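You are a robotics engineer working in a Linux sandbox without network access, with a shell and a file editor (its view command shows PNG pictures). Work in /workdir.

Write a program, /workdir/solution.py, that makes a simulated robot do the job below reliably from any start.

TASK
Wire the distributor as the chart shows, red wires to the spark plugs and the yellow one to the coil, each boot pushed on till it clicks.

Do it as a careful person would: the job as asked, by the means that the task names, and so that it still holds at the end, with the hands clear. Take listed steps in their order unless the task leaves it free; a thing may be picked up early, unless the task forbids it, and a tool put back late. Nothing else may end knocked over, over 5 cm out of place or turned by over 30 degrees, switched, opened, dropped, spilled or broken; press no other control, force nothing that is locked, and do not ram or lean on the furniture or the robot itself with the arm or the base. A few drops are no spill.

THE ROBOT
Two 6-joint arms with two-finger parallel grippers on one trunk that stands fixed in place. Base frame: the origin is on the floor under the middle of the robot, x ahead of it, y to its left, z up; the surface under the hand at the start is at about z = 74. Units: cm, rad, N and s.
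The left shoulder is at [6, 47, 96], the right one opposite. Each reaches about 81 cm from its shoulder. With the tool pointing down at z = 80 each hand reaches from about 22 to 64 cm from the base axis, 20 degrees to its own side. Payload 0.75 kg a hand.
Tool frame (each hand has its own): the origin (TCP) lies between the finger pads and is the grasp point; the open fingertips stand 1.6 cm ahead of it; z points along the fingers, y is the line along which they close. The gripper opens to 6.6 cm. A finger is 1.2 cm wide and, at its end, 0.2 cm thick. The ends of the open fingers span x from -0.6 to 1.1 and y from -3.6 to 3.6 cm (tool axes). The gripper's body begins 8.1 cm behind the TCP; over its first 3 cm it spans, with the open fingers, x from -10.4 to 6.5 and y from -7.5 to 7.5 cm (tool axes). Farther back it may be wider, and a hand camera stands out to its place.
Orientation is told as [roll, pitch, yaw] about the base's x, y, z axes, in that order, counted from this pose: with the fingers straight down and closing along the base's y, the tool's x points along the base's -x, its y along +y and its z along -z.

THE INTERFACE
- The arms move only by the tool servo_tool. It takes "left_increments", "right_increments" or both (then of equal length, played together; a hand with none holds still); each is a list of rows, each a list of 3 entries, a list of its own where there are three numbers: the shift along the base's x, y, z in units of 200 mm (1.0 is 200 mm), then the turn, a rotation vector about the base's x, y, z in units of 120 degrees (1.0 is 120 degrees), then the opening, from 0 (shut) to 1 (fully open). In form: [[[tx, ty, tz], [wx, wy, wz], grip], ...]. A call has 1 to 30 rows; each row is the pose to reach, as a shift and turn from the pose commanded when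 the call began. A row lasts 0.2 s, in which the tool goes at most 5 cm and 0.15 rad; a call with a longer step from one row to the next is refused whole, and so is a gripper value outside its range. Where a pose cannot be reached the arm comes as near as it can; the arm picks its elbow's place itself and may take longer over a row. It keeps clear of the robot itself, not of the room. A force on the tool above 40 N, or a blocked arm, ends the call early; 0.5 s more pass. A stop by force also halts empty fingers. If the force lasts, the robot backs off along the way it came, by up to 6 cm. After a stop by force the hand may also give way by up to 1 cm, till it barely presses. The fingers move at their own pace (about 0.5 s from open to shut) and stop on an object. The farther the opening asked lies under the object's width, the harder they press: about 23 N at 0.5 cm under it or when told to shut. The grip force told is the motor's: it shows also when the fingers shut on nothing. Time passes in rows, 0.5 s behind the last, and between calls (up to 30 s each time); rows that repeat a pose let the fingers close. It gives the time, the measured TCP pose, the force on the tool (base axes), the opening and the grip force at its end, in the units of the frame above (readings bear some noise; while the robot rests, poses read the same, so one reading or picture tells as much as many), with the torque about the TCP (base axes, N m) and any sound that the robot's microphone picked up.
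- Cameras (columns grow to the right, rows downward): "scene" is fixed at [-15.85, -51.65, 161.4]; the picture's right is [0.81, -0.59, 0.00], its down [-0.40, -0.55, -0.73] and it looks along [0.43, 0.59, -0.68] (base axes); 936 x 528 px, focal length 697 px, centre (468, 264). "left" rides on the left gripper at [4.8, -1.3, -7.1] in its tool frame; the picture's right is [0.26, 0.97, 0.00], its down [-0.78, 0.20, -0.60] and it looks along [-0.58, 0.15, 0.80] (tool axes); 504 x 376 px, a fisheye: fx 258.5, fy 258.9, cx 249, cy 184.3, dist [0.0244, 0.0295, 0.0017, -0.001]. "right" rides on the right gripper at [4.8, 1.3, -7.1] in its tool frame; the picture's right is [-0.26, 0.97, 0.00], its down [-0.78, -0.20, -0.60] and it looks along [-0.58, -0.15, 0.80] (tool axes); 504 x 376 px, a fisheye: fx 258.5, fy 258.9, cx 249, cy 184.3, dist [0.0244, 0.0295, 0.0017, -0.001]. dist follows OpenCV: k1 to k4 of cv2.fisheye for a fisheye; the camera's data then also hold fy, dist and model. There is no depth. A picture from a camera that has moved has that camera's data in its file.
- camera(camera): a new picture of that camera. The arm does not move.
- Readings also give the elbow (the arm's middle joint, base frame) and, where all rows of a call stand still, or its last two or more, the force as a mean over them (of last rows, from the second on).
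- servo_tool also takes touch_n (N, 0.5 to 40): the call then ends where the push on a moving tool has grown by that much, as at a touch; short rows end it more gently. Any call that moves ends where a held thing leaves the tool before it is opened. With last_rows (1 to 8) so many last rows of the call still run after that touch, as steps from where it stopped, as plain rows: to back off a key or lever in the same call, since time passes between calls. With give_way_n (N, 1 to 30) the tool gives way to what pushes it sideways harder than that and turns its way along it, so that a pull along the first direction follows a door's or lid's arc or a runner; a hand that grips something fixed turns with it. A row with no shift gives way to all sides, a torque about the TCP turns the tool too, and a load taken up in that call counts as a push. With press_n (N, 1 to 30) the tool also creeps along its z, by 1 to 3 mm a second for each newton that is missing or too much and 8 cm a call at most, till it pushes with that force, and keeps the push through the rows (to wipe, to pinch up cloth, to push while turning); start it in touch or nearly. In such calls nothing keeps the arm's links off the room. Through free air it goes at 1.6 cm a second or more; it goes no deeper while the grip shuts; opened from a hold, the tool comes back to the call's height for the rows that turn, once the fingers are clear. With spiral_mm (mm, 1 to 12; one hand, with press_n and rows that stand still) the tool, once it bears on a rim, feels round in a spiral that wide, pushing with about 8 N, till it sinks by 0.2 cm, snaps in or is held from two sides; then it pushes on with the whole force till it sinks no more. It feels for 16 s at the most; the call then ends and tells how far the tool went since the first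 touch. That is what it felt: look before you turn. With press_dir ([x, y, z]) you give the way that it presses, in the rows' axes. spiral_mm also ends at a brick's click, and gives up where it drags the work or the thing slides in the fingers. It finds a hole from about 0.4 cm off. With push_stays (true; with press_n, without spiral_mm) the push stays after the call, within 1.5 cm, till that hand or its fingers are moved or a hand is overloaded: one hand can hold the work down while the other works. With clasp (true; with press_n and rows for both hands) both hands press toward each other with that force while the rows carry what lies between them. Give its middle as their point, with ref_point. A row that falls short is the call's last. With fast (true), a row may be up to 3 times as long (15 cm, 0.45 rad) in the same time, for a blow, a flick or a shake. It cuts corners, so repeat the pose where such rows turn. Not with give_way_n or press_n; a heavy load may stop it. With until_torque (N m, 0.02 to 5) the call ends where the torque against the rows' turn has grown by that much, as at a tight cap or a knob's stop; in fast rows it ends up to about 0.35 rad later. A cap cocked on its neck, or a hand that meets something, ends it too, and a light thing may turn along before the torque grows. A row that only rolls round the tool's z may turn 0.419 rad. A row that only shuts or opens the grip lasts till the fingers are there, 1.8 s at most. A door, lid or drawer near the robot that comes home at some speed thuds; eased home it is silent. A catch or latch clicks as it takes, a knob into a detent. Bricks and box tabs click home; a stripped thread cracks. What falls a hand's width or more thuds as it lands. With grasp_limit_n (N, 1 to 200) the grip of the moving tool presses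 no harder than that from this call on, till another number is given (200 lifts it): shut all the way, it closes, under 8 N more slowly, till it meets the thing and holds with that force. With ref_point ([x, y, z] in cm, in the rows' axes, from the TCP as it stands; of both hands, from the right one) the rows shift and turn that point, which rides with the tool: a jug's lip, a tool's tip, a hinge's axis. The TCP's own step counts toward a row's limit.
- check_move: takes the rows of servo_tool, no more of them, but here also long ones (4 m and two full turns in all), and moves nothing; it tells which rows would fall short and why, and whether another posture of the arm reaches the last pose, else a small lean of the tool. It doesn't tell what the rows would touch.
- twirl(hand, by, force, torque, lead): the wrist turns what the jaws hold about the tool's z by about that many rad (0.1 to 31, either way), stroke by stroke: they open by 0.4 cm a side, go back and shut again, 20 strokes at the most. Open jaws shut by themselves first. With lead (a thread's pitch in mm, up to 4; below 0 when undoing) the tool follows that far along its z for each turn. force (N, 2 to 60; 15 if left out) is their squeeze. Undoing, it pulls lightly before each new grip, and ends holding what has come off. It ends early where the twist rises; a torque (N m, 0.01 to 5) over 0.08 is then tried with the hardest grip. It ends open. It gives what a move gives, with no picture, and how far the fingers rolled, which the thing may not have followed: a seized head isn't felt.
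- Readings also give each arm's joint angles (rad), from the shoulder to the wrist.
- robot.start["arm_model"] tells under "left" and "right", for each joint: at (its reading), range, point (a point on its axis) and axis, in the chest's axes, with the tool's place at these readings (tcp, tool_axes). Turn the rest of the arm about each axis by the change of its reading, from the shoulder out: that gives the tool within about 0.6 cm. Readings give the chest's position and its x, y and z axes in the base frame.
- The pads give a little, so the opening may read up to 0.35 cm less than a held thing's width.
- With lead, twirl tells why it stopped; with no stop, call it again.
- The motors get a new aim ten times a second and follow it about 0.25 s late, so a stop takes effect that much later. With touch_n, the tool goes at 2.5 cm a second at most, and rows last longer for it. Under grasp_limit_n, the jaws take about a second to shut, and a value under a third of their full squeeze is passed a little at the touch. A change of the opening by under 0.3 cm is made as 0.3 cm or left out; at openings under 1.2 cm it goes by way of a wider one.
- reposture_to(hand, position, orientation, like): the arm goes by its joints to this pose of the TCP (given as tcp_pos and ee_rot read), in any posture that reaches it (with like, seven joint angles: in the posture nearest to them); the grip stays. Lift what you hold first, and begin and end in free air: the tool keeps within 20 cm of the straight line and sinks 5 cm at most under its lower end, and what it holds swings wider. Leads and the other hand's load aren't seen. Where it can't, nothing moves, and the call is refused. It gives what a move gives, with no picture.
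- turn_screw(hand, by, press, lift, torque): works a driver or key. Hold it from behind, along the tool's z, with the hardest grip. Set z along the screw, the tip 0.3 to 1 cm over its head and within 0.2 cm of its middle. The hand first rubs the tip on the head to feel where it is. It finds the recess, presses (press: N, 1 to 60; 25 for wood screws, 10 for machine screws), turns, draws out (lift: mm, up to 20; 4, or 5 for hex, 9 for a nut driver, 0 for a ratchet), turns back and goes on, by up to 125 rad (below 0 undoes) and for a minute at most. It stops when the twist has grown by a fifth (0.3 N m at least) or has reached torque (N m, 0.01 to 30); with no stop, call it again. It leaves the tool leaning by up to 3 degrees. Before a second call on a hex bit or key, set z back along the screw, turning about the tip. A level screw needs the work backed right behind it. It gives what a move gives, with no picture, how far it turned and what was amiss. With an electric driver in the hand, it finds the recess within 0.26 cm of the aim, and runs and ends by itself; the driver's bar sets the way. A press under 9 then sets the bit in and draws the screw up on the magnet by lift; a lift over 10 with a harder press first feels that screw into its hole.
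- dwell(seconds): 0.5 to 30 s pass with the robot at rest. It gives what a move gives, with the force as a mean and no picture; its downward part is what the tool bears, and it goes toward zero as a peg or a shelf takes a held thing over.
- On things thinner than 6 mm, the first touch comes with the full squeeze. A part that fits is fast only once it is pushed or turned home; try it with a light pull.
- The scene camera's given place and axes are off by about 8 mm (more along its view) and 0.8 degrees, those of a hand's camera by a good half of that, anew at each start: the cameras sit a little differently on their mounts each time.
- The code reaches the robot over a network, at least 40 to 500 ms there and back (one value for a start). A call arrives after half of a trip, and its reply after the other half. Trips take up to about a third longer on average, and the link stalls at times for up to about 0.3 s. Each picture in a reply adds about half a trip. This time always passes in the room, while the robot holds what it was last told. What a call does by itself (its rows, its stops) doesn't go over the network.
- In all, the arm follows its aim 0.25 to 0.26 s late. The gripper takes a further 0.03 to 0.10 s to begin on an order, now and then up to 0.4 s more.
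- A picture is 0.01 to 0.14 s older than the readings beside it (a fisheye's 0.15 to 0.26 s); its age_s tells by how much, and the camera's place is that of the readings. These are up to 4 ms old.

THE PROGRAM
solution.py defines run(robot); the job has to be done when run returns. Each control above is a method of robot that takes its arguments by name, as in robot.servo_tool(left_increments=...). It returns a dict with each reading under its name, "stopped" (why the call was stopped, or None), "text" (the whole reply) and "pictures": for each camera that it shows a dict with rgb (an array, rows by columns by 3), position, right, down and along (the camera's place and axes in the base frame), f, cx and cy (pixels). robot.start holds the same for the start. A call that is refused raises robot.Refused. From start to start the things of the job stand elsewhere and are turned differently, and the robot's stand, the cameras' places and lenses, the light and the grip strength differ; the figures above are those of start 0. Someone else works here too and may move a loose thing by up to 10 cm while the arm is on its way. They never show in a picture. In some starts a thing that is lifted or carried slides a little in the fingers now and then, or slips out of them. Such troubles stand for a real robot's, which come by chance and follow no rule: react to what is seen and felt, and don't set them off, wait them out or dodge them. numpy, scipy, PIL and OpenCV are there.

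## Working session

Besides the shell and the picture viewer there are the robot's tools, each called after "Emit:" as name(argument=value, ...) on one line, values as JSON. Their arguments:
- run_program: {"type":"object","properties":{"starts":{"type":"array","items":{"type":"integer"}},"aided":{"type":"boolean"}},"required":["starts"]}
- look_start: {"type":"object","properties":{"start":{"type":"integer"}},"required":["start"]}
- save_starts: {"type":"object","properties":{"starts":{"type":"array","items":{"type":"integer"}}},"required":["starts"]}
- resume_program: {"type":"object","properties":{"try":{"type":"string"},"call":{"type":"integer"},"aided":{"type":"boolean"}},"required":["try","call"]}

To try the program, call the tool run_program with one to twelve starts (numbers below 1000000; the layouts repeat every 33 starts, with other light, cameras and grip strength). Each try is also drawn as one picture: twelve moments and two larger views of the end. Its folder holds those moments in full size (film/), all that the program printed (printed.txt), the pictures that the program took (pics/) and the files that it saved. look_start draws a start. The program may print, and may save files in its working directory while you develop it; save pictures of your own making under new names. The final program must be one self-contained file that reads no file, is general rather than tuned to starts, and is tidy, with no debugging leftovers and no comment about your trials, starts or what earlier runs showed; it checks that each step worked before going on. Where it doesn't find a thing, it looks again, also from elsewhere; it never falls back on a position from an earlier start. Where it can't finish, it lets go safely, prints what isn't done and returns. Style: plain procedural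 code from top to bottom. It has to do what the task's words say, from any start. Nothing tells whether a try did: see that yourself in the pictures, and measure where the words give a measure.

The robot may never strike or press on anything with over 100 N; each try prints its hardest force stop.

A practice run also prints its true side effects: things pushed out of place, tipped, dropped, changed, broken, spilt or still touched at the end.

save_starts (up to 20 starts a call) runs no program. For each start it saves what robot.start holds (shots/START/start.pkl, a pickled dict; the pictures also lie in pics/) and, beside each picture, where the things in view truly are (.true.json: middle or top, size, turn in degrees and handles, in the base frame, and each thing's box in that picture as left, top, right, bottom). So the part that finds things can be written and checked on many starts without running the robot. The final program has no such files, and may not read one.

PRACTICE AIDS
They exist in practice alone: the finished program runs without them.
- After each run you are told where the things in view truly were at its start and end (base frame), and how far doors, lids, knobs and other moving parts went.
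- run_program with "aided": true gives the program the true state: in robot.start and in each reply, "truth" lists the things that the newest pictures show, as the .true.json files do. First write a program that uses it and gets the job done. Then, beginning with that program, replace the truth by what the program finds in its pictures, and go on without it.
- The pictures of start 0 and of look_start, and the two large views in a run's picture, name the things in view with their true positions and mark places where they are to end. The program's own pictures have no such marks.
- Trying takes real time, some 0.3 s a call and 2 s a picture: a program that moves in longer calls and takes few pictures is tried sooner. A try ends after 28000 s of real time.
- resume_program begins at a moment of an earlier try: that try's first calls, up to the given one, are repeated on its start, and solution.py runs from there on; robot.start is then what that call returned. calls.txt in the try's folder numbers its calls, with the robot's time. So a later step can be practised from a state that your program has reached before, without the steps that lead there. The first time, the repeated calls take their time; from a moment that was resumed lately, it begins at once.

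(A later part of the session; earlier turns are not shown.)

```bash
cd /workdir && ls && wc -l src/*.py && cat src/p1.py
```

```text
build.py
dev
final_v5.py
mk.sh
mont.py
n.sh
nt.sh
pics
resume.json
rs.sh
runs
shots
show.py
solution.py
src
src_v1
src_v2
src_v3
src_v4
src_v5
src_v6
st.sh
start0
tmp_f.png
tmp_g.png
v
  234 src/p1.py
  347 src/p2.py
  226 src/p3.py
  165 src/p4.py
  167 src/p5.py
  297 src/p6.py
  202 src/p7.py
 1638 total
"""Wires the distributor: four red plug wires and the yellow coil wire.

A wire is picked off the table by one boot, which is pushed onto its tower.
The other boot then hangs in the air; it is taken there and pushed onto its
spark plug or the coil.  The outline of the engine in the hand cameras
calibrates the arms and guides each boot onto its post.

Units are cm and rad.  A pose is a 4 x 4 matrix.  A boot's frame has its origin
in the mouth, z toward the cable and x to the side to which the cable falls.
The engine's frame has its origin on the table under the distributor, x toward
the plugs and y toward plug 1.
"""
from itertools import product

import cv2
import numpy as np
from scipy.spatial.transform import Rotation

cv2.setNumThreads(1)

# The wiring chart: colour, tower, where that wire goes, and on which side to look for a wire first.
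WIRES = [("red", "tower 3", "plug 3", "left"), ("red", "tower 4", "plug 4", "right"),
         ("yellow", "centre tower", "coil", "right"), ("red", "tower 2", "plug 2", "left"),
         ("red", "tower 1", "plug 1", "left")]

# ------------------------------------------------------------------ geometry

UP = np.array([0.0, 0.0, 1.0])


def length(v):
    return np.linalg.norm(v, axis=-1)


def unit(v):
    return v / (length(v)[..., None] + 1e-12)


def wrap(angle):
    return (angle + np.pi) % (2 * np.pi) - np.pi


def heading_of(v):
    return np.arctan2(v[..., 1], v[..., 0])


def level(angle):
    return np.stack([np.cos(angle), np.sin(angle), 0 * angle], -1)


def about(axis, angle):
    """Rotation matrices about the x, y or z axis (0, 1, 2)."""
    j, k = (axis + 1) % 3, (axis + 2) % 3
    R = np.zeros(np.shape(angle) + (3, 3))
    R[..., axis, axis] = 1
    R[..., j, j] = R[..., k, k] = np.cos(angle)
    R[..., k, j] = np.sin(angle)
    R[..., j, k] = -np.sin(angle)
    return R


def pose(R, p):
    T = np.zeros(np.broadcast_shapes(np.shape(R)[:-2], np.shape(p)[:-1]) + (4, 4))
    T[..., :3, :3], T[..., :3, 3], T[..., 3, 3] = R, p, 1
    return T


def shift(v):
    return pose(np.eye(3), v)


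def invert(T):
    return np.linalg.inv(T)


def place(T, points):
    return points @ np.swapaxes(T[..., :3, :3], -1, -2) + T[..., None, :3, 3]


def nudge(v):
    """The pose for a rotation vector followed by a shift (six numbers)."""
    v = np.array(v, float)
    return pose(Rotation.from_rotvec(v[..., :3]).as_matrix(), v[..., 3:])


def nudge_of(T):
    return np.concatenate([Rotation.from_matrix(T[..., :3, :3]).as_rotvec(), T[..., :3, 3]], -1)


def boot_pose(middle, axis, bow=(0.36, 0.48, 0.8)):
    axis = unit(axis)
    side = unit(np.cross(axis, bow))
    return pose(np.stack([np.cross(side, axis), side, axis], -1), middle - BOOT_LENGTH / 2 * axis)


def middle_of(boot):
    return boot[..., :3, 3] + BOOT_LENGTH / 2 * boot[..., :3, 2]


def tool_axes(heading, pitch):
    """Fingers swung from straight down toward the heading, the camera below them."""
    return about(2, np.asarray(heading)) @ about(1, np.pi - np.asarray(pitch))


# ---------------------------------------------------------------------- arms

HANDS = ("left", "right")
SIDE = {"left": 1, "right": -1}
JOINTS = [0, 1, 3, 4, 5, 6]
SENSE = {"left": np.array([-1, 1, 1, -1, 1, -1]), "right": np.ones(6)}
UPPER_ARM, FOREARM, HAND, ARM_BEND = 30.585, 30.0, 19.98, 0.1961
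JOINT_LOW = np.array([-2.0, -1.6, 0.42, -2.9, 0.2, -2.95])
JOINT_HIGH = np.array([2.0, 1.16, 2.95, 2.9, 2.12, 2.95])
STIFFNESS = 100 * np.array([200, 200, 300, 150, 150, 150])  # N cm/rad
FRICTION = 1e-3 * np.array([2.1, 5.7, 5.8, 0.9, 3.0, 2.2])
SAG = 1e-3 * np.array([0, 0.48, 0.19, 0.78, 0.38, 0])  # for each cm of lever
LOAD_FRICTION = 1e-3 * np.array([0, 0.27, 0.02, 0.28, 0.03, 0])


def forward(arm, joints):
    a = np.moveaxis(joints, -1, 0)
    upper = about(2, a[0]) @ about(1, a[1] + ARM_BEND)
    fore = about(2, a[0]) @ about(1, a[1] + a[2])
    R = fore @ about(2, a[3]) @ about(1, a[4]) @ about(2, a[5])
    return pose(R, arm["shoulder"] + UPPER_ARM * upper[..., 2] + FOREARM * fore[..., 2] + HAND * R[..., 2])


def inverse(arm, T):
    """Joint angles with the elbow up and the wrist bent forward."""
    wrist = T[..., :3, 3] - HAND * T[..., :3, 2] - arm["shoulder"]
    out, far, azimuth = length(wrist[..., :2]), length(wrist), heading_of(wrist)
    cosine = (UPPER_ARM ** 2 + far ** 2 - FOREARM ** 2) / (2 * UPPER_ARM * far)
    upper = np.arctan2(out, wrist[..., 2]) - np.arccos(np.clip(cosine, -1, 1))
    fore = np.arctan2(out - UPPER_ARM * np.sin(upper), wrist[..., 2] - UPPER_ARM * np.cos(upper))
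    W = about(1, -fore) @ about(2, -azimuth) @ T[..., :3, :3]
    return np.stack([azimuth, upper - ARM_BEND, fore - upper + ARM_BEND, heading_of(W[..., 2]),
                     np.arccos(np.clip(W[..., 2, 2], -1, 1)), np.arctan2(W[..., 2, 1], -W[..., 2, 0])], -1)


def joint_room(joints):
    return np.minimum(joints - JOINT_LOW, JOINT_HIGH - joints).min(-1)


def levers(arm, joints, depth):
    """How fast a point on the tool's axis rises as each joint turns."""
    heights = (forward(arm, joints + 1e-4 * np.eye(7, 6)) @ [0, 0, depth, 1])[:, 2]
    return (heights[:6] - heights[6]) / 1e-4


def slack(arm, joints):
    """Where weight and friction leave each joint against its command, going forward and going back."""
    lever = levers(arm, joints, -HAND / 2)
    return -SAG * lever + np.outer([-1, 1], FRICTION + LOAD_FRICTION * np.abs(lever))


# -------------------------------------------------------------------- shapes

TABLE = 74.0
FINGER = np.array([(-7.0, 2.8, 3.4), (-4.0, 2.05, 2.1), (-1.0, 1.3, 1.0), (1.6, 0.6, 0.25)])  # z, half width, thickness
BOOT_LENGTH = 4.2
BOOT_PROFILE = [(0.0, 0.8), (0.12, 0.9), (2.8, 0.88), (3.5, 0.56), (BOOT_LENGTH, 0.47)]
POSTS = {
    "tower 1": (-2.6, 2.6, 10.8), "tower 2": (-2.6, -2.6, 10.8),
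    "tower 3": (2.6, 2.6, 10.8), "tower 4": (2.6, -2.6, 10.8),
    "centre tower": (0.0, 0.0, 12.0), "coil": (-0.5, -12.5, 11.75),
    "plug 1": (11.18, 12.0, 9.4), "plug 2": (11.18, 4.0, 9.4),
    "plug 3": (11.18, -4.0, 9.4), "plug 4": (11.18, -12.0, 9.4),
}
# log brightness, log red/green and log blue/green of each material; then their spreads
LOOKS = {
    "none": (0, 0, 0, 9, 9, 9),
    "table": (0, 0, 0, 0.5, 0.1, 0.1),
    "wood": (-0.1, 0.27, -0.4, 0.5, 0.1, 0.17),
    "metal": (0, 0.02, -0.03, 0.6, 0.1, 0.12),
    "black": (-1.4, 0, 0, 0.45, 0.18, 0.18),
    "blue": (-0.3, -0.5, 0.5, 0.5, 0.22, 0.2),
    "white": (0.45, 0.02, -0.06, 0.35, 0.1, 0.12),
    "maroon": (-0.5, 0.65, -0.1, 0.5, 0.25, 0.13),
    "brass": (0, 0.22, -0.8, 0.6, 0.17, 0.4),
    "steel": (-0.1, 0, 0, 0.6, 0.13, 0.15),
    "rubber": (-0.3, 0.7, -0.7, 0.8, 0.7, 0.7),
}
MATERIALS = list(LOOKS)
LOOK = np.array(list(LOOKS.values()), np.float32)


def shape_of(cones, boxes=()):
    """Cones are (start, end, radius, radius, material), boxes (low, high, material)."""
    start, end, r0, r1 = (np.array([c[k] for c in cones], float) for k in range(4))
    low, high = (np.array([b[k] for b in boxes], float).reshape(-1, 3) for k in range(2))
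    return {"start": start, "axis": unit(end - start), "long": length(end - start), "r0": r0, "r1": r1,
            "low": low, "high": high,
            "material": np.array([MATERIALS.index(part[-1]) for part in [*cones, *boxes]])}


def column(x, y, profile, material):
    return [((x, y, z0), (x, y, z1), r0, r1, material) for (z0, r0), (z1, r1) in zip(profile, profile[1:])]


def peg(x, y, z0, z1, radius, material):
    return column(x, y, [(z0, radius), (z1, radius)], material)


def engine_shape():
    boxes = [((-6.15, -17.87, 0), (21.34, 17.87, 1.95), "wood"),
             ((8.37, -16.6, 1.95), (20.83, 16.6, 7.83), "metal"),
             ((14.64, -16.25, 7.83), (20.55, 16.25, 8.42), "black"),
             ((15.95, -14.72, 8.42), (19.37, 14.72, 11.9), "blue"),
             ((14.95, -14.72, 8.72), (20.37, 14.72, 10.9), "blue"),
             ((15.95, -15.72, 8.72), (19.37, 15.72, 10.9), "blue"),
             ((-4.28, -0.1, 10.04), (-2.65, 1.53, 10.06), "white")]
    cones = [((0, 5.85, 5.1), (0, 7.0, 5.1), 1.71, 1.71, "brass")]
    for x, y in ((15.95, -14.72), (19.37, 14.72)):
        cones += [((x, -14.72, 10.9), (x, 14.72, 10.9), 1, 1, "blue"),
                  ((15.95, y, 10.9), (19.37, y, 10.9), 1, 1, "blue")]
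        cones += peg(x, y, 8.72, 10.9, 1, "blue") + peg(x, -y, 8.72, 10.9, 1, "blue")
    cones += peg(17.7, 8.03, 11.9, 12.63, 1.57, "black")
    cones += column(0, 0, [(1.95, 2), (5, 2), (5.01, 3.3), (7, 4.8)], "steel")
    cones += column(0, 0, [(7, 4.95), (7.8, 4.98), (10.04, 4.62)], "maroon")
    cones += peg(-0.5, -12.5, 1.95, 9.93, 2.66, "black") + peg(-0.5, -12.5, 2.93, 4.8, 2.76, "steel")
    cones += peg(-0.5, -12.5, 9.93, 10.35, 2.46, "maroon")
    for name, (x, y, z) in POSTS.items():
        plug = name.startswith("plug")
        cones += peg(x, y, 7.83, z, 0.81, "steel") if plug else peg(x, y, 10.04, z, 0.87, "maroon")
        cones += column(x, y, [(z, 0.52), (z + 1.05, 0.52), (z + 1.48, 0.27)], "white" if plug else "maroon")
        cones += peg(x, y, z + 1.48, z + 2, 0.27, "brass")
        if plug:
            boxes.append(((9.23, y + 1.55, 7.83), (11.36, y + 3.69, 7.85), "white"))
            cones.append(((8.34, y, 4.62), (8.37, y, 4.62), 1.46, 1.46, "black"))
    return shape_of(cones, boxes)


ENGINE = engine_shape()
BOOT = shape_of(column(0, 0, BOOT_PROFILE, "rubber"))
```

```bash
cd /workdir && cat src/p3.py
```

```text
# ----------------------------------------------------------------- clearance

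# Upright prisms: middle x and y, half sizes, rounding, height over the table.
FIXTURES = [(7.6, 0, 13.75, 17.9, 0, 1.95), (14.6, 0, 6.25, 16.6, 0, 7.85), (17.65, 0, 2.5, 15.7, 0.4, 11.9),
            (17.7, 8, 0, 0, 1.6, 12.65), (0, 0, 0, 0, 5, 10.05), (0, 6, 1.5, 0.8, 0.2, 6.8),
            (-0.5, -12.5, 0, 0, 2.75, 10.35), (40, 32, 13, 32, 0, 29), (0, 90, 90, 30, 0, 90)]
ROBOT_STAND = [(-20, 0, 38, 80, 0, 10), (6, 47, 0, 0, 10.5, 16), (6, -47, 0, 0, 10.5, 16)]
FULL_WIDTH = 6.6
GRAZE = 0.3  # how much nearer the hand may come to the table than to other things
CABLE_LENGTH = 26
HANG = 23  # how far from its post a wire's free boot hangs
HANGING = np.array([(3, 7.5), (8, 7), (13, 5), (18, 1), (HANG, -4)])  # that cable: how far out, how far up


def prism_distance(points, prisms):
    prisms = np.array(prisms, np.float32)
    x, y, z = np.moveaxis(points.astype(np.float32), -1, 0)[..., None]
    dx, dy = np.abs(x - prisms[:, 0]) - prisms[:, 2], np.abs(y - prisms[:, 1]) - prisms[:, 3]
    side = np.hypot(np.maximum(dx, 0), np.maximum(dy, 0)) + np.minimum(np.maximum(dx, dy), 0) - prisms[:, 4]
    top = z - prisms[:, 5]
    return (np.hypot(np.maximum(side, 0), np.maximum(top, 0)) + np.minimum(np.maximum(side, top), 0)).min(-1)


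def solids(job, without=None):
    """Prisms for the engine, the chart, the wall, the posts and the boots on them."""
    prisms = list(FIXTURES)
    for name, (x, y, z) in POSTS.items():
        if name in job["seated"] and name != without:
            prisms += [(x, y, 0, 0, 0.9, z + 3.3), (x, y, 0, 0, 0.45, z + 6)]
        elif name != without:
            prisms += [(x, y, 0, 0, 0.87, z), (x, y, 0, 0, 0.45, z + 2)]
    return prisms


def cables(job, without=None):
    """Prisms under the arches that the cables of the seated boots make."""
    columns = [(0, 0, 0, 0)]
    for _, *ends, _ in WIRES:
        on = [post for post in ends if post in job["seated"] and without not in ends]
        if len(on) == 2:
            a, b = np.array([POSTS[post] for post in on])
            turn = np.linspace(0.4, np.pi - 0.4, 8)[:, None]
            rise = BOOT_LENGTH + (14.6 - length(b - a) / 3) * np.sin(turn) ** 0.6
            columns += list(np.c_[a + (b - a) * np.sin(turn / 2) ** 2 + rise * UP, 0.5 + np.sin(turn) ** 2])
        elif on:
            out = level(job["seated"][on[0]])
            columns += [(*(POSTS[on[0]] + far * out + rise * UP), 1) for far, rise in HANGING[:-1]]
    return [(x, y, 0, 0, radius, z) for x, y, z, radius in columns]


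def dangling(boot):
    """Points of the cable that hangs from a boot in the air."""
    out = level(heading_of(boot[..., :3, 2] + 0.23 * boot[..., :3, 0]))[..., None, :]
    far, rise = HANGING.T[..., None]
    droop = 0.6 * far * np.arccos(np.clip(boot[..., 2, 2], -1, 1))[..., None, None]
    return boot[..., None, :3, 3] + far * out + (rise - droop) * UP


def tether(boot, other):
    """Points of the cable between two boots."""
    t, swell = np.linspace(0, 1, 21)[:, None], np.arange(0.5, 2.2, 0.1)[:, None, None]
    tails = [end[:3, 3] + BOOT_LENGTH * end[:3, 2] for end in (boot, other)]
    curves = tails[0] + t * t * (3 - 2 * t) * (tails[1] - tails[0])
    curves = curves + 3 * t * (1 - t) * swell * (10 * (1 - t) * boot[:3, 2] + 7 * t * other[:3, 2])
    return curves[np.abs(length(np.diff(curves, axis=1)).sum(1) - CABLE_LENGTH).argmin()]


def snag(job, boots):
    """How far the cable that dangles from a boot comes within 3 cm of something."""
    points = np.maximum(place(invert(engine_pose(job["values"])), dangling(boots)), [-99, -99, 0.5])
    return np.maximum(3 - prism_distance(points, solids(job) + cables(job)), 0).max(-1)


def hand_balls(hand, width, held=None):
    """Balls (x, y, z, radius) that cover the gripper and the boot that it holds."""
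    balls = [(x, y, -9.8, 2.8) for x in (-1.7, 1.7) for y in (-6, -2, 2, 6)]
    balls += [(5.5, -1.5 * SIDE[hand], -8.1, 2.2), (-8.2, 0, -12.4, 4), (-3, 0, -14, 5), (0, 0, -20, 5.5)]
    for z in (1.4, 0.5, -0.8, -2.4, -4.2, -6.2):
        half, radius = np.interp(z, FINGER[:, 0], FINGER[:, 1]), np.interp(z, FINGER[:, 0], FINGER[:, 2]) / 2
        balls += [(0.2 + x * (half - radius), y * (width / 2 + radius), z, radius) for x in (-1, 1) for y in (-1, 1)]
    if held is not None:
        balls += [(*(held @ [0, 0, z, 1])[:3], 0.9) for z in (0.6, 2, 3.4)]
    return np.array(balls)


def clearance(job, poses, balls, prisms):
    """The gap between the hand at each pose and the prisms, the table or the robot's stand."""
    to_engine, flat, gaps = invert(engine_pose(job["values"])), poses.reshape(-1, 4, 4), []
    for first in range(0, len(flat), 200):
        points = place(flat[first:first + 200], balls[:, :3])
        local = place(to_engine, points)
        gap = np.minimum(prism_distance(local, prisms), prism_distance(points - TABLE * UP, ROBOT_STAND))
        gaps.append((np.minimum(gap, local[..., 2] + GRAZE) - balls[:, 3]).min(-1))
    return np.concatenate(gaps).reshape(poses.shape[:-2])


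# -------------------------------------------------------------------- motion

GAZE = 0.25


def tool_pose(job, hand, joints=None):
    """Where the tool truly is at these joint readings."""
    arm = job[hand]
    return forward(arm, (arm["joints"] if joints is None else joints) + joint_error(job["values"], hand))


def joints_for(job, hand, T):
    return inverse(job[hand], T) - joint_error(job["values"], hand)


def listen(job, reply):
    """Counts the pops of boots that come off."""
    job["pops"] += sum(line.count("pop") for line in reply["text"].splitlines() if line.startswith("heard"))
    return reply


def command(job, hand, aims, grip=None):
    """Sends commanded joint angles as rows; returns the reply, with whether they were all played."""
    arm = job[hand]
    arm["grip"] = arm["grip"] if grip is None else grip
    origin, poses = forward(arm, arm["aim"]), forward(arm, np.array(aims))
    turns = Rotation.from_matrix(poses[:, :3, :3] @ origin[:3, :3].T).as_rotvec() / np.radians(120)
    steps = (poses[:, :3, 3] - origin[:3, 3]) / 20
    rows = [[step, turn, arm["grip"]] for step, turn in zip(steps.tolist(), turns.tolist())]
    reply = listen(job, job["robot"].servo_tool(**{hand + "_increments": rows}))
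    R = Rotation.from_euler("xyz", reply[hand + "_ee_rot"]).as_matrix() * [-1, 1, -1]
    arm["joints"], arm["width"] = inverse(arm, pose(R, reply[hand + "_tcp_pos"])), reply[hand + "_width"]
    played = not reply["stopped"] and "out of reach" not in reply["text"]
    if played:
        arm["aim"] = aims[-1]
    elif "the commanded pose is now the measured one" in reply["text"]:
        arm["aim"] = arm["joints"]
    else:
        arm["aim"] = arm["joints"] - slack(arm, arm["joints"]).mean(0)
    note("  cmd", hand, len(rows), "t", reply["t"], "F", reply[hand + "_contact_force"], "w", arm["width"], reply["stopped"], "snap" * ("snap" in reply["text"]))  # dev
    return dict(reply, played=played)


def follow(job, hand, knots, grip=None, pace=1.0):
    """Moves along straight lines in joint space, making up for friction; returns whether it came to the end."""
    arm = job[hand]
    knots = np.vstack([arm["joints"], knots])
    fine = np.linspace(0, len(knots) - 1, 20 * len(knots))
    path = np.transpose([np.interp(fine, np.arange(len(knots)), joint) for joint in knots.T])
    poses = forward(arm, path)
    steps = nudge_of(invert(poses[:-1]) @ poses[1:])
    rows = np.max([length(steps[:, :3]) / 0.1, length(steps[:, 3:]) / 3.2, length(np.diff(path, axis=0)) / 0.17], 0)
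    rows = np.r_[0, np.cumsum(rows)] / pace
    ticks = np.arange(np.ceil(rows[-1] + min(3, 2.5 * np.sqrt(rows[-1])) + 0.01)) + 0.5
    done = np.r_[0, np.cumsum(np.minimum(np.minimum(ticks / 2, ticks[::-1] / 4), 1))]
    path = np.transpose([np.interp(done / done[-1] * rows[-1], rows, joint) for joint in path.T])
    aims, lag = [], arm["joints"] - arm["aim"]
    for before, joints in zip(path, path[1:]):
        lag = np.clip(lag - np.clip(25 * (joints - before), -0.02, 0.02), *slack(arm, joints))
        aims.append(joints - lag)
    aims += [aims[-1]] * (1 + (len(aims) > 6))
    for first in range(0, len(aims), 30):
        if not command(job, hand, aims[first:first + 30], grip)["played"]:
            return False
    note("   miss", forward(arm, arm["joints"])[:3, 3] - forward(arm, knots[-1])[:3, 3], "mrad", np.round(1e3 * (arm["joints"] - knots[-1])), "moved", np.round(1e3 * (knots[-1] - knots[0])), "at", knots[-1])  # dev
    arm["aim"] = arm["aim"] + 0.5 * (arm["joints"] - knots[-1])
    return True


def slide(job, hand, goal, pace):
    """Moves the tool to a pose along a straight line; returns whether nothing held it up."""
    here = tool_pose(job, hand)
    step = nudge_of(invert(here) @ goal)
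    parts = np.linspace(0, 1, 2 + int(length(step[3:]) / 1.5))[1:, None]
    played = follow(job, hand, joints_for(job, hand, here @ nudge(parts * step)), pace=pace)
    return played and length((tool_pose(job, hand) - goal)[:3, 3]) < 0.6


def travel(job, hand, goal, held=None, anchor=None):
    """Takes the open hand, or the boot that it holds, to a pose by a clear way: straight, or up and over.

    The anchor is the post on which the held boot's wire already sits.
    """
    arm = job[hand]
    here, lifts = tool_pose(job, hand), grid([0, 5, 11, 18], [0, 4, 10, 18], [0, 1])
    ends = np.stack([shift(lifts[:, :1] * UP) @ here, shift(lifts[:, 1:2] * UP) @ goal], 1)
    knots = joints_for(job, hand, ends)
    middle = tool_pose(job, hand, knots.mean(1))
    middle[:, :3, 3] = ends[:, :, :3, 3].mean(1) + 3 * UP
    middle = np.where(lifts[:, 2:] > 0, joints_for(job, hand, middle), knots.mean(1))
    knots = [arm["joints"], knots[:, 0], middle, knots[:, 1], joints_for(job, hand, goal)]
    knots = np.stack(np.broadcast_arrays(*knots), 1)
    parts = np.linspace(0, 1, 8)[1:, None]
    paths = (knots[:, :-1, None] + parts * np.diff(knots, axis=1)[:, :, None]).reshape(len(knots), -1, 6)
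    poses, balls = tool_pose(job, hand, paths), hand_balls(hand, FULL_WIDTH if held is None else 2, held)
    cost = length(np.diff(poses[..., :3, 3], axis=1)).sum(1) + 8 * length(np.diff(knots, axis=1)).sum(1)
    cost += 300 * np.maximum(-joint_room(paths[:, 7:]).min(1), 0)
    apart = [length(place(poses, balls[:, :3]) - place(end, balls[:, :3])).min(-1) for end in (here, goal)]
    for prisms, margin, weight in ((solids(job), 4, 1), (cables(job, anchor), 6, 0.5)):
        first, last = clearance(job, np.stack([here, goal]), balls, prisms)
        wanted = np.minimum(margin, np.minimum(first + 0.4 * apart[0], last + 0.4 * apart[1]))
        lack = np.maximum(wanted - clearance(job, poses, balls, prisms), 0)
        cost += weight * (20 * lack.max(1) + 3 * (lack ** 2).sum(1))
    if anchor in job["seated"]:
        tail = [0, 0, BOOT_LENGTH + 2, 1]
        taut = length(poses @ held @ tail - post_pose(job, anchor) @ tail).max(1)
        cost += 10 * np.maximum(taut - 20, 0) ** 1.5
    elif held is not None:
        ends = dangling(poses @ held)[..., -1, :]
        cost += (snag(job, poses @ held)[:, 1:] * length(np.diff(ends, axis=1))).sum(1)
    note("  route", lifts[cost.argmin()], "cost %.0f cable lack %.1f" % (cost.min(), lack[cost.argmin()].max()))  # dev
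    return follow(job, hand, knots[cost.argmin(), 1:], *((1.0, 1.0) if held is None else (0.0, 0.7)))


def look(job, camera):
    """A new view, with the camera's pose as the calibration has it."""
    view = view_of(job, camera, listen(job, job["robot"].camera(camera=camera))["pictures"][camera])
    view["tracked"] = calibrate(job, view)
    view["pose"] = camera_pose(job, view, job["values"])
    record(job, view)  # dev
    return view


def gazing(job, hand, target, distance, heading, pitch, spin=0.0):
    """Tool poses from which the camera sees a target ahead of the fingertips."""
    R = tool_axes(heading, pitch) @ about(2, np.asarray(spin)) @ about(1, np.asarray(GAZE))
    eye = target - np.asarray(distance)[..., None] * tool_axes(heading, pitch)[..., 2]
    return pose(R, eye - R @ job[hand]["mount"][:3, 3])
```

```bash
cd /workdir && cat src/p4.py src/p5.py
```

```text
# --------------------------------------------------------------------- boots

BOOT_RADIUS = 0.9
FLOORS = (0.42, 0.72)  # of a wire's colour; the higher one parts it from the cap and the board
TILTS = np.radians([0, 22, 40, 56])
YELLOW_PARTS = np.array([(0, 6.4, 5.1), (-0.5, -12.5, 7.0)])  # the vacuum unit and the coil's label


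def stencil(tilt):
    """Points just inside (weight > 0) and outside the silhouette of a boot tilted toward the eye."""
    canvas = np.zeros((81, 201), np.uint8)
    for z in np.arange(0, BOOT_LENGTH + 1.2, 0.05):
        radius = 20 * np.interp(z, *np.transpose(BOOT_PROFILE), right=0.3)
        middle = (round(100 + 20 * (z - BOOT_LENGTH / 2) * np.cos(tilt)), 40)
        cv2.ellipse(canvas, middle, (round(radius * np.sin(tilt)), round(radius)), 0, 0, 360, 1, -1)
    depth = cv2.distanceTransform(canvas, cv2.DIST_L2, 5) - cv2.distanceTransform(1 - canvas, cv2.DIST_L2, 5)
    cells = grid(np.arange(2, 200, 7), np.arange(4, 80, 6))
    points, depth = (cells - [100, 40]) / 20, depth[cells[:, 1], cells[:, 0]] / 20
    inner = depth > 0.12
    outer = (depth < -0.15) & (depth > -0.6) & (points[:, 0] < (BOOT_LENGTH / 2 + 0.8) * np.cos(tilt))
    return points[inner | outer], (inner / inner.sum() - outer / outer.sum())[inner | outer]


STENCILS = [stencil(tilt) for tilt in TILTS]


def coverage(view, colour, floor=FLOORS[0]):
    """1 where the picture has a wire's colour, 0 where it has not."""
    return np.clip((view[colour] - floor) / 0.45, 0, 1)


def thick_spots(view, cover):
    """Rays through the thick parts of a coverage, each with the distance at which a boot looks so thick."""
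    depth, spots = cv2.distanceTransform(np.uint8(cover > 0.6), cv2.DIST_L2, 5), []
    depth[view["fingers"] > 0] = 0
    while depth.max() >= 4 and len(spots) < 60:
        radius, pixel = depth.max(), np.array(np.unravel_index(depth.argmax(), depth.shape)[::-1])
        cv2.circle(depth, pixel.tolist(), int(2 * radius), 0, -1)
        rays = sight(view, pixel + radius * np.array([[0, 0], [1, 0], [0, 1]]))
        spots.append((rays[0], BOOT_RADIUS / length(rays[1:] - rays[0]).mean()))
    return spots


def best_stencil(view, cover, ray, distance):
    """The silhouette that suits a blob best: its score, middle, direction and tilt."""
    right = unit(np.cross([0, 1, 0], ray))
    turn, offset, scale = grid(np.arange(0, 2 * np.pi, 0.2), [0, 0.45, 0.9, 1.35], [0.87, 1, 1.13]).T[..., None]
    along = np.cos(turn) * right + np.sin(turn) * np.cross(ray, right)
    axes = np.stack([along, np.cross(ray, along)], 1)
    best = (-1,)
    for tilt, (points, weights) in zip(TILTS, STENCILS):
        middles = scale * distance * ray + offset * np.cos(tilt) * along
        pixels = project(view, middles[:, None] + points @ axes)
        scores = np.where(inside(view, pixels), sample(cover, pixels), 0.5) @ weights
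        if scores.max() > best[0]:
            best = scores.max(), middles[scores.argmax()], along[scores.argmax()], tilt
    return best


def fit_boot(view, colour, guess, turn=0.25, spread=0.5):
    """Fits a boot to its edges, from a pose in the camera's frame; returns a sighting or None.

    A sighting has the boot's middle and axis as its state, and their covariance.
    """
    def slopes(T):
        return np.block([[np.cross(np.eye(3), middle_of(T) - T[:3, 3]).T @ T[:3, :3], T[:3, :3]],
                         [np.cross(np.eye(3), T[:3, 2]).T @ T[:3, :3], np.zeros((3, 3))]])

    distance, ray = length(middle_of(guess)), unit(middle_of(guess))
    pixel, deep = distance / view["f"], guess[:3, :3].T @ ray
    about_middle = np.eye(6)
    about_middle[3, 1], about_middle[4, 0] = -BOOT_LENGTH / 2, BOOT_LENGTH / 2
    prior = np.diag([turn, turn, 0.001, spread, spread, spread]) ** 2
    prior[3:, 3:] += np.outer(deep, deep) * (0.1 * spread * distance) ** 2
    reaches = [r for r in (14, 10, 7, 5) if r < spread / pixel] + [4, 3, 2, 2]
    change, doubt, met, sought = align(BOOT, [view], [guess], about_middle @ prior @ about_middle.T, reaches, colour)
    if met[0] < max(10, 0.4 * sought[0]):
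        return None
    T, ray = view["pose"] @ guess @ nudge(change), view["pose"][:3, :3] @ ray
    doubt = slopes(T) @ doubt @ slopes(T).T + np.diag([0.1, 0.1, 0.1, 0.03, 0.03, 0.03]) ** 2
    doubt += np.kron(np.diag([0.35 * pixel * distance, 0.1 + pixel]) ** 2, np.outer(ray, ray))
    return {"state": np.r_[middle_of(T), T[:3, 2]], "doubt": doubt, "fit": met[0] / sought[0],
            "view": view, "colour": colour}


def sightings(job, view, colour):
    """For each blob that looks like a boot, what it may be: tilted toward the eye or away."""
    eye, found, kept = view["pose"][:3, 3], [], []
    parts = place(engine_pose(job["values"]), YELLOW_PARTS) - eye
    for floor, least in zip(FLOORS, (0.62, 0.78)):
        cover = coverage(view, colour, floor)
        for ray, distance in thick_spots(view, cover):
            way = view["pose"][:3, :3] @ ray
            if (eye + 0.75 * distance * way)[2] < TABLE or not 6 < distance < 48:
                continue
            if colour == "yellow" and np.any((length(np.cross(parts, way)) < 3.2) & (length(parts) < 1.6 * distance)):
                continue
            score, middle, along, tilt = best_stencil(view, cover, ray, distance)
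            if score < 0.68:
                continue
            axes = [np.cos(t) * along + np.sin(t) * ray for t in (tilt + 0.1, -tilt - 0.1)]
            fits = [fit_boot(view, colour, boot_pose(middle, axis)) for axis in axes]
            fits = sorted((s for s in fits if s and possible(job, s)), key=lambda s: -s["fit"])
            if fits and fits[0]["fit"] > least:
                found.append(fits)
    for fits in sorted(found, key=lambda fits: -fits[0]["fit"]):
        offset = fits[0]["state"][:3] - eye
        if all(length(np.cross(offset, unit(other[0]["state"][:3] - eye))) > 1 for other in kept):
            kept.append(fits)
    return kept


def refits(view, boot):
    """Fits of a boot in a new view, begun from the poses that an earlier sighting leaves open."""
    middle, axis = np.split(boot["state"], 2)
    ray = unit(middle - boot["view"]["pose"][:3, 3])
    deep = 1.2 * ray * np.sqrt(ray @ boot["doubt"][:3, :3] @ ray)
    guesses = [boot_pose(middle + k * deep, axis - flip * (axis @ ray) * ray) for k in (0, -1, 1) for flip in (0, 2)]
    fits = [fit_boot(view, boot["colour"], invert(view["pose"]) @ guess) for guess in guesses]
    return [s for s in fits if s and s["fit"] > 0.72]


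def possible(job, boot):
    """Whether a boot could be there: over the table and outside the engine."""
    middle, give = boot["state"][:3], 2.5 * np.sqrt(np.trace(boot["doubt"][:3, :3]))
    local = place(invert(engine_pose(job["values"])), middle[None])
    return middle[2] > TABLE + 0.9 - give and prism_distance(local, FIXTURES)[0] > 0.7 - min(give, 1)


def corrected(boot, rows, values, noise):
    """A sighting with a measurement of some rows of its state added, and that one's surprise."""
    miss, weight = values - boot["state"][rows], np.linalg.inv(boot["doubt"][np.ix_(rows, rows)] + noise)
    gain = boot["doubt"][:, rows] @ weight
    doubt = boot["doubt"] - gain @ boot["doubt"][rows]
    return dict(boot, state=boot["state"] + gain @ miss, doubt=doubt), miss @ weight @ miss


def merged(new, old):
    noise = old["doubt"] + np.diag([0.25, 0.25, 0.25, 0.05, 0.05, 0.05]) ** 2
    return corrected(new, list(range(6)), old["state"], noise)


def laid_down(boot):
    """The sighting as a boot that lies on the table, and how surprising that is."""
    return corrected(boot, [2, 5], np.array([TABLE + BOOT_RADIUS, 0]), np.diag([0.3, 0.04]) ** 2)


def trace_cable(boot, reach):
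    """Points of the cable that leaves a lying boot, as far as it can be followed."""
    view = boot["view"]
    cover, to_camera = np.clip(view[boot["colour"]], 0, 1), invert(view["pose"])
    point, heading = boot["state"][:3] + 2.3 * boot["state"][3:], heading_of(boot["state"][3:])
    points, bends = [point], np.linspace(-0.45, 0.45, 13)
    for step in range(reach):
        point = np.r_[point[:2], TABLE + max(0.35, 0.8 - 0.1 * step)]
        ahead = point + level(heading + bends)[:, None] * np.linspace(0.4, 2.4, 6)[:, None]
        scores = sample(cover, project(view, place(to_camera, ahead))).mean(1) - 0.3 * bends ** 2
        if scores.max() < 0.25:
            break
        heading += bends[scores.argmax()]
        point = point + level(heading)
        points.append(point)
    return np.array(points)


# ------------------------------------------------------------------ planning

EACH = np.arange(36)
SPINS = np.radians(10 * EACH)
READY_WIDTH, HOLD_WIDTH, RELEASE_WIDTH = 3.4, 1.6, 2.9
GRIP_SPOT = 1.45  # from the boot's mouth
SQUEEZES = [(0, 0), (0, -0.45), (0, 0.45), (-0.24, 0), (0.24, 0), (-0.47, 0), (0.47, 0)]  # skew and offset
STANDOFF = 6.0
GOOD_ENOUGH, OUT_OF_QUESTION = 13, 45


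def backed(T, distance):
    return T @ shift([0, 0, -distance])


def strain(joints):
    """The cost of working near a joint's limit, or with the elbow or wrist nearly straight."""
    return (150 * np.maximum(0.1 - joint_room(joints), 0) + 6 * np.maximum(0.85 - joints[..., 2], 0)
            + 6 * np.maximum(0.45 - joints[..., 4], 0))


def seat_costs(job, hand, held, step):
    """The cost of seating held boots, and the joint angles, for each spin about the post."""
    post = step["post"]
    tools = post_pose(job, post) @ pose(about(2, SPINS), 0 * UP) @ invert(held)[..., None, :, :]
    joints, balls = joints_for(job, hand, shift(4 * UP) @ tools), hand_balls(hand, RELEASE_WIDTH)
    gap = clearance(job, np.stack([tools, backed(tools, 2)]), balls, solids(job, post)).min(0)
    gap = np.minimum(gap, clearance(job, tools, hand_balls(hand, HOLD_WIDTH)[12:], solids(job, post)))
    cost = strain(joints) + strain(joints_for(job, hand, tools))
    cost += 4 * np.maximum(0.4 - clearance(job, tools, balls, cables(job, post)), 0) ** 2
    return cost + 3 * np.maximum(1.2 - gap, 0) ** 2 + 60 * np.maximum(0.25 - gap, 0), joints


def twist_costs(job, hand, step, start, end):
    """The cost of carrying a second end between joint angles: it should neither twist its cable nor cross it."""
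    path = start[..., None, :] + np.linspace(0, 1, 6)[:, None] * (end - start)[..., None, :]
    across = np.unwrap(heading_of(forward(job[hand], path)[..., :3, 1])) - job["values"][3]
    hangs = job["seated"][step["other"]]
    swing = wrap(heading_of(np.subtract(POSTS[step["post"]], POSTS[step["other"]])) - hangs)
    turn, first = across[..., -1] - across[..., 0], wrap(across[..., 0] + np.pi / 2 - hangs)
    off_rear = np.maximum(np.abs(first), np.abs(first + turn - swing))
    return ((turn - 2 * swing) / 1.2) ** 2 + 10 * np.maximum(off_rear - 2.1, 0)


def raised(job, post, spin, spot, lean):
    """A first end in the air beside the engine, leaning to the side to which its cable is to fall."""
    return engine_pose(job["values"]) @ pose(about(2, spin) @ about(1, lean), spot + np.multiply(POSTS[post], [1, 0, 1]))


def swing_costs(job, hand, step, held, start, spins):
    """The cost of raising a first end to these spins: tipped the wrong way, its cable falls round the hand."""
    boots = raised(job, step["post"], SPINS[spins], np.array([0, 30 * SIDE[hand], 16]), 0.55)
    midway = forward(job[hand], 0.55 * start + 0.45 * joints_for(job, hand, boots @ invert(held)))
    return step["hang"][spins] + 60 * np.maximum((midway[..., 2, :3] * held[..., :3, 0]).sum(-1) - 0.25, 0)


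def resting_pose(boot):
    return boot_pose(*np.split((laid_down(boot)[0] if boot["lies"] else boot)["state"], 2), boot["bow"])


def ends_on(job, wire):
    return sum(post in job["seated"] for post in wire[1:3])


def misgivings(job, boot, step):
    """The cost of taking a boot for a step; it is high if it may be none, or belong to another wire."""
    middle, axis = np.split(boot["state"], 2)
    states = [ends_on(job, wire) for wire in WIRES if wire[0] == step["colour"]]
    cost = 180 * max(0.85 - boot["fit"], 0) + 12 * sum(length(middle - point) < 3 for point in job["shunned"])
    if step["other"] not in job["seated"]:
        out = SIDE[step["side"]] * (middle[1] - job["values"][1])
        return cost + 0.1 * abs(out) + 20 * (out < 0) + (not boot["lies"]) * (100 if 1 in states else 12)
    reach = middle_of(post_pose(job, step["other"])) - middle
    cost += 10 * max(length(reach) - 29 - 1.5 * np.sqrt(boot["doubt"][2, 2]), 0)
    if 0 in states:
        cost += 100 * boot["lies"] + 3 * max(TABLE + 5 - middle[2], 0)
    return cost + 6 * (1 - unit(reach[:2]) @ unit(axis[:2]))


def hold(slant, depth, skew, aside):
    """A boot between the fingers: at a slant to them, near their tips, out of square and off centre.

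    A boot that is gripped out of square slides toward its mouth, so the grip begins nearer to that.
    """
    spot = np.stack(np.broadcast_arrays(0.2, aside, depth), -1)
    return pose(about(1, slant + np.pi) @ about(0, skew), spot) @ shift(np.outer(2.3 * skew ** 2 - GRIP_SPOT, UP))


def sequel_costs(job, hand, step, helds, joints):
    """The cost of what follows each grasp: seating the boot with its cable on the right side."""
    seating, there = seat_costs(job, hand, helds[:, 0, 0], step)
    start, end = joints[..., None, :], there[:, None, None]
    if step["other"] in job["seated"]:
        cable = twist_costs(job, hand, step, start, end)
    else:
        cable = swing_costs(job, hand, step, helds[:, :1, :, None], start, np.add.outer(EACH, EACH) % len(EACH))
    return (seating[:, None, None] + cable + 0.3 * length(end - start)).min(-1)


def plan_grasp(job, hand, boot, step):
    """The best grasp of a boot for a step: its cost, and the boot's pose in the hand before and after gripping.

    A step without a post only moves the boot away from the engine.
    """
    slants = [40, 47, 55, 63] if step["post"] else [55, 70, 85, 100]
    slant, depth = grid(np.radians(slants), [0.3, 0.7, 1.02]).T[..., None]
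    skew, aside = np.transpose(SQUEEZES if boot["lies"] else SQUEEZES[:1])
    spins = pose(about(2, SPINS), 0 * UP)
    before, after = (hold(slant, depth, k * skew, k * aside)[:, :, None] @ spins for k in (1, 0))
    tools = resting_pose(boot) @ invert(before)
    sunk = shift(boot["lies"] * (job["values"][2] + BOOT_RADIUS - middle_of(resting_pose(boot))[2]) * UP)
    joints = joints_for(job, hand, backed(tools, STANDOFF))
    cost = strain(joints) + strain(joints_for(job, hand, tools)) + 0.1 * length(joints - job[hand]["joints"])
    cost += (depth + 3 * np.abs(slant - 0.85) + 6 * np.abs(skew) + 8 * np.abs(aside))[..., None]
    if step["post"]:
        cost += sequel_costs(job, hand, step, after, joints)
    else:
        cost += 20 + 10 * max(abs(boot["state"][1] - job["values"][1]) - 25, 0) + 100 * (not boot["lies"])
    if step["other"] not in job["seated"]:
        cost += 30 * np.maximum(-before[..., 2, 0] - 0.3, 0) * (not boot["lies"])
    for failed in job["failed"]:
        alike = np.einsum("...ij,ij", tools[..., :3, :3], failed[:3, :3]) > 2.85
        cost += (length(tools[..., :3, 3] - failed[:3, 3]) < 2.5) * (2 + 6 * alike)
    fair = cost <= max(OUT_OF_QUESTION, cost.min())
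    tools, cost = tools[fair], cost[fair]
    gap = clearance(job, sunk @ np.stack([tools, backed(tools, 3)]), hand_balls(hand, READY_WIDTH), solids(job)).min(0)
    cost += 2 * np.maximum(1.1 - gap, 0) + 80 * np.maximum(0.4 - gap, 0)
    way_in, arches = np.stack([tools, backed(tools, STANDOFF)]), cables(job, step["other"])
    cost += 3 * np.maximum(0.5 - clearance(job, way_in, hand_balls(hand, FULL_WIDTH), arches).min(0), 0) ** 2
    cost += 4 * np.maximum(1 - clearance(job, tools, hand_balls(hand, FULL_WIDTH)[:12], solids(job)), 0)
    if step["other"] in job["seated"]:
        cable, body = tether(resting_pose(boot), post_pose(job, step["other"])), hand_balls(hand, FULL_WIDTH)[:12]
        apart = length(place(tools, body[:, :3])[:, :, None] - cable) - body[:, 3:]
        cost += 8 * np.maximum(0.6 - apart.min((1, 2)), 0)
    if boot["lies"]:
        tips = place(invert(boot["view"]["pose"]) @ tools, grid([-0.5, 0.2, 0.9], [-2.1, -1.6, 1.6, 2.1], [1.4]))
        pixels = project(boot["view"], tips)
        cost += 12 * sum(sample(coverage(boot["view"], colour), pixels).mean(-1) for colour in ("red", "yellow"))
    best = cost.argmin()
    k = np.argwhere(fair)[best]; "fit" in boot and note("  plan", hand, boot["state"], "cost %.1f slant %.0f depth %.1f skew %.0f aside %.1f roll %d gap %.2f" % (cost[best], np.degrees(slant[k[0], 0]), depth[k[0], 0], np.degrees(skew[k[1]]), aside[k[1]], k[2] * 10, gap[best]))  # dev
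    return cost[best], before[fair][best], after[fair][best]


def hands_for(point):
    return [hand for hand in HANDS if SIDE[hand] * point[1] > -20]


def hang_costs(job, step):
    """For each spin of a first end, the cost of what follows: the wire should hang clear, and be easy to finish."""
    post, other, costs = step["post"], step["other"], []
    across = heading_of(np.subtract(POSTS[other], POSTS[post]))
    for spin in SPINS[::2]:
        cable = dangling(post_pose(job, post) @ pose(about(2, spin), 0 * UP))
        local = place(invert(engine_pose(job["values"])), cable)
        gaps = np.minimum(prism_distance(local, solids(job, post) + cables(job)),
                          prism_distance(cable - TABLE * UP, ROBOT_STAND))
        cost = 3 * np.maximum([1, 2, 2, 2, 4] - gaps, 0).sum() + wrap(across - spin) ** 2
        if cost < OUT_OF_QUESTION:
            boot = {"state": np.r_[cable[-1], 0.87 * UP - 0.5 * level(spin)], "lies": False, "bow": -UP}
            supposed = dict(job, seated={**job["seated"], post: spin}, failed=[])
            second = dict(step, post=other, other=post)
            cost += min(plan_grasp(supposed, hand, boot, second)[0] for hand in hands_for(cable[-1]))
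        costs.append(min(cost, OUT_OF_QUESTION))
    weights = np.exp(-0.5 * (wrap(SPINS[:, None] - SPINS[::2]) / 0.3) ** 2)
    return weights @ costs / weights.sum(1)
```

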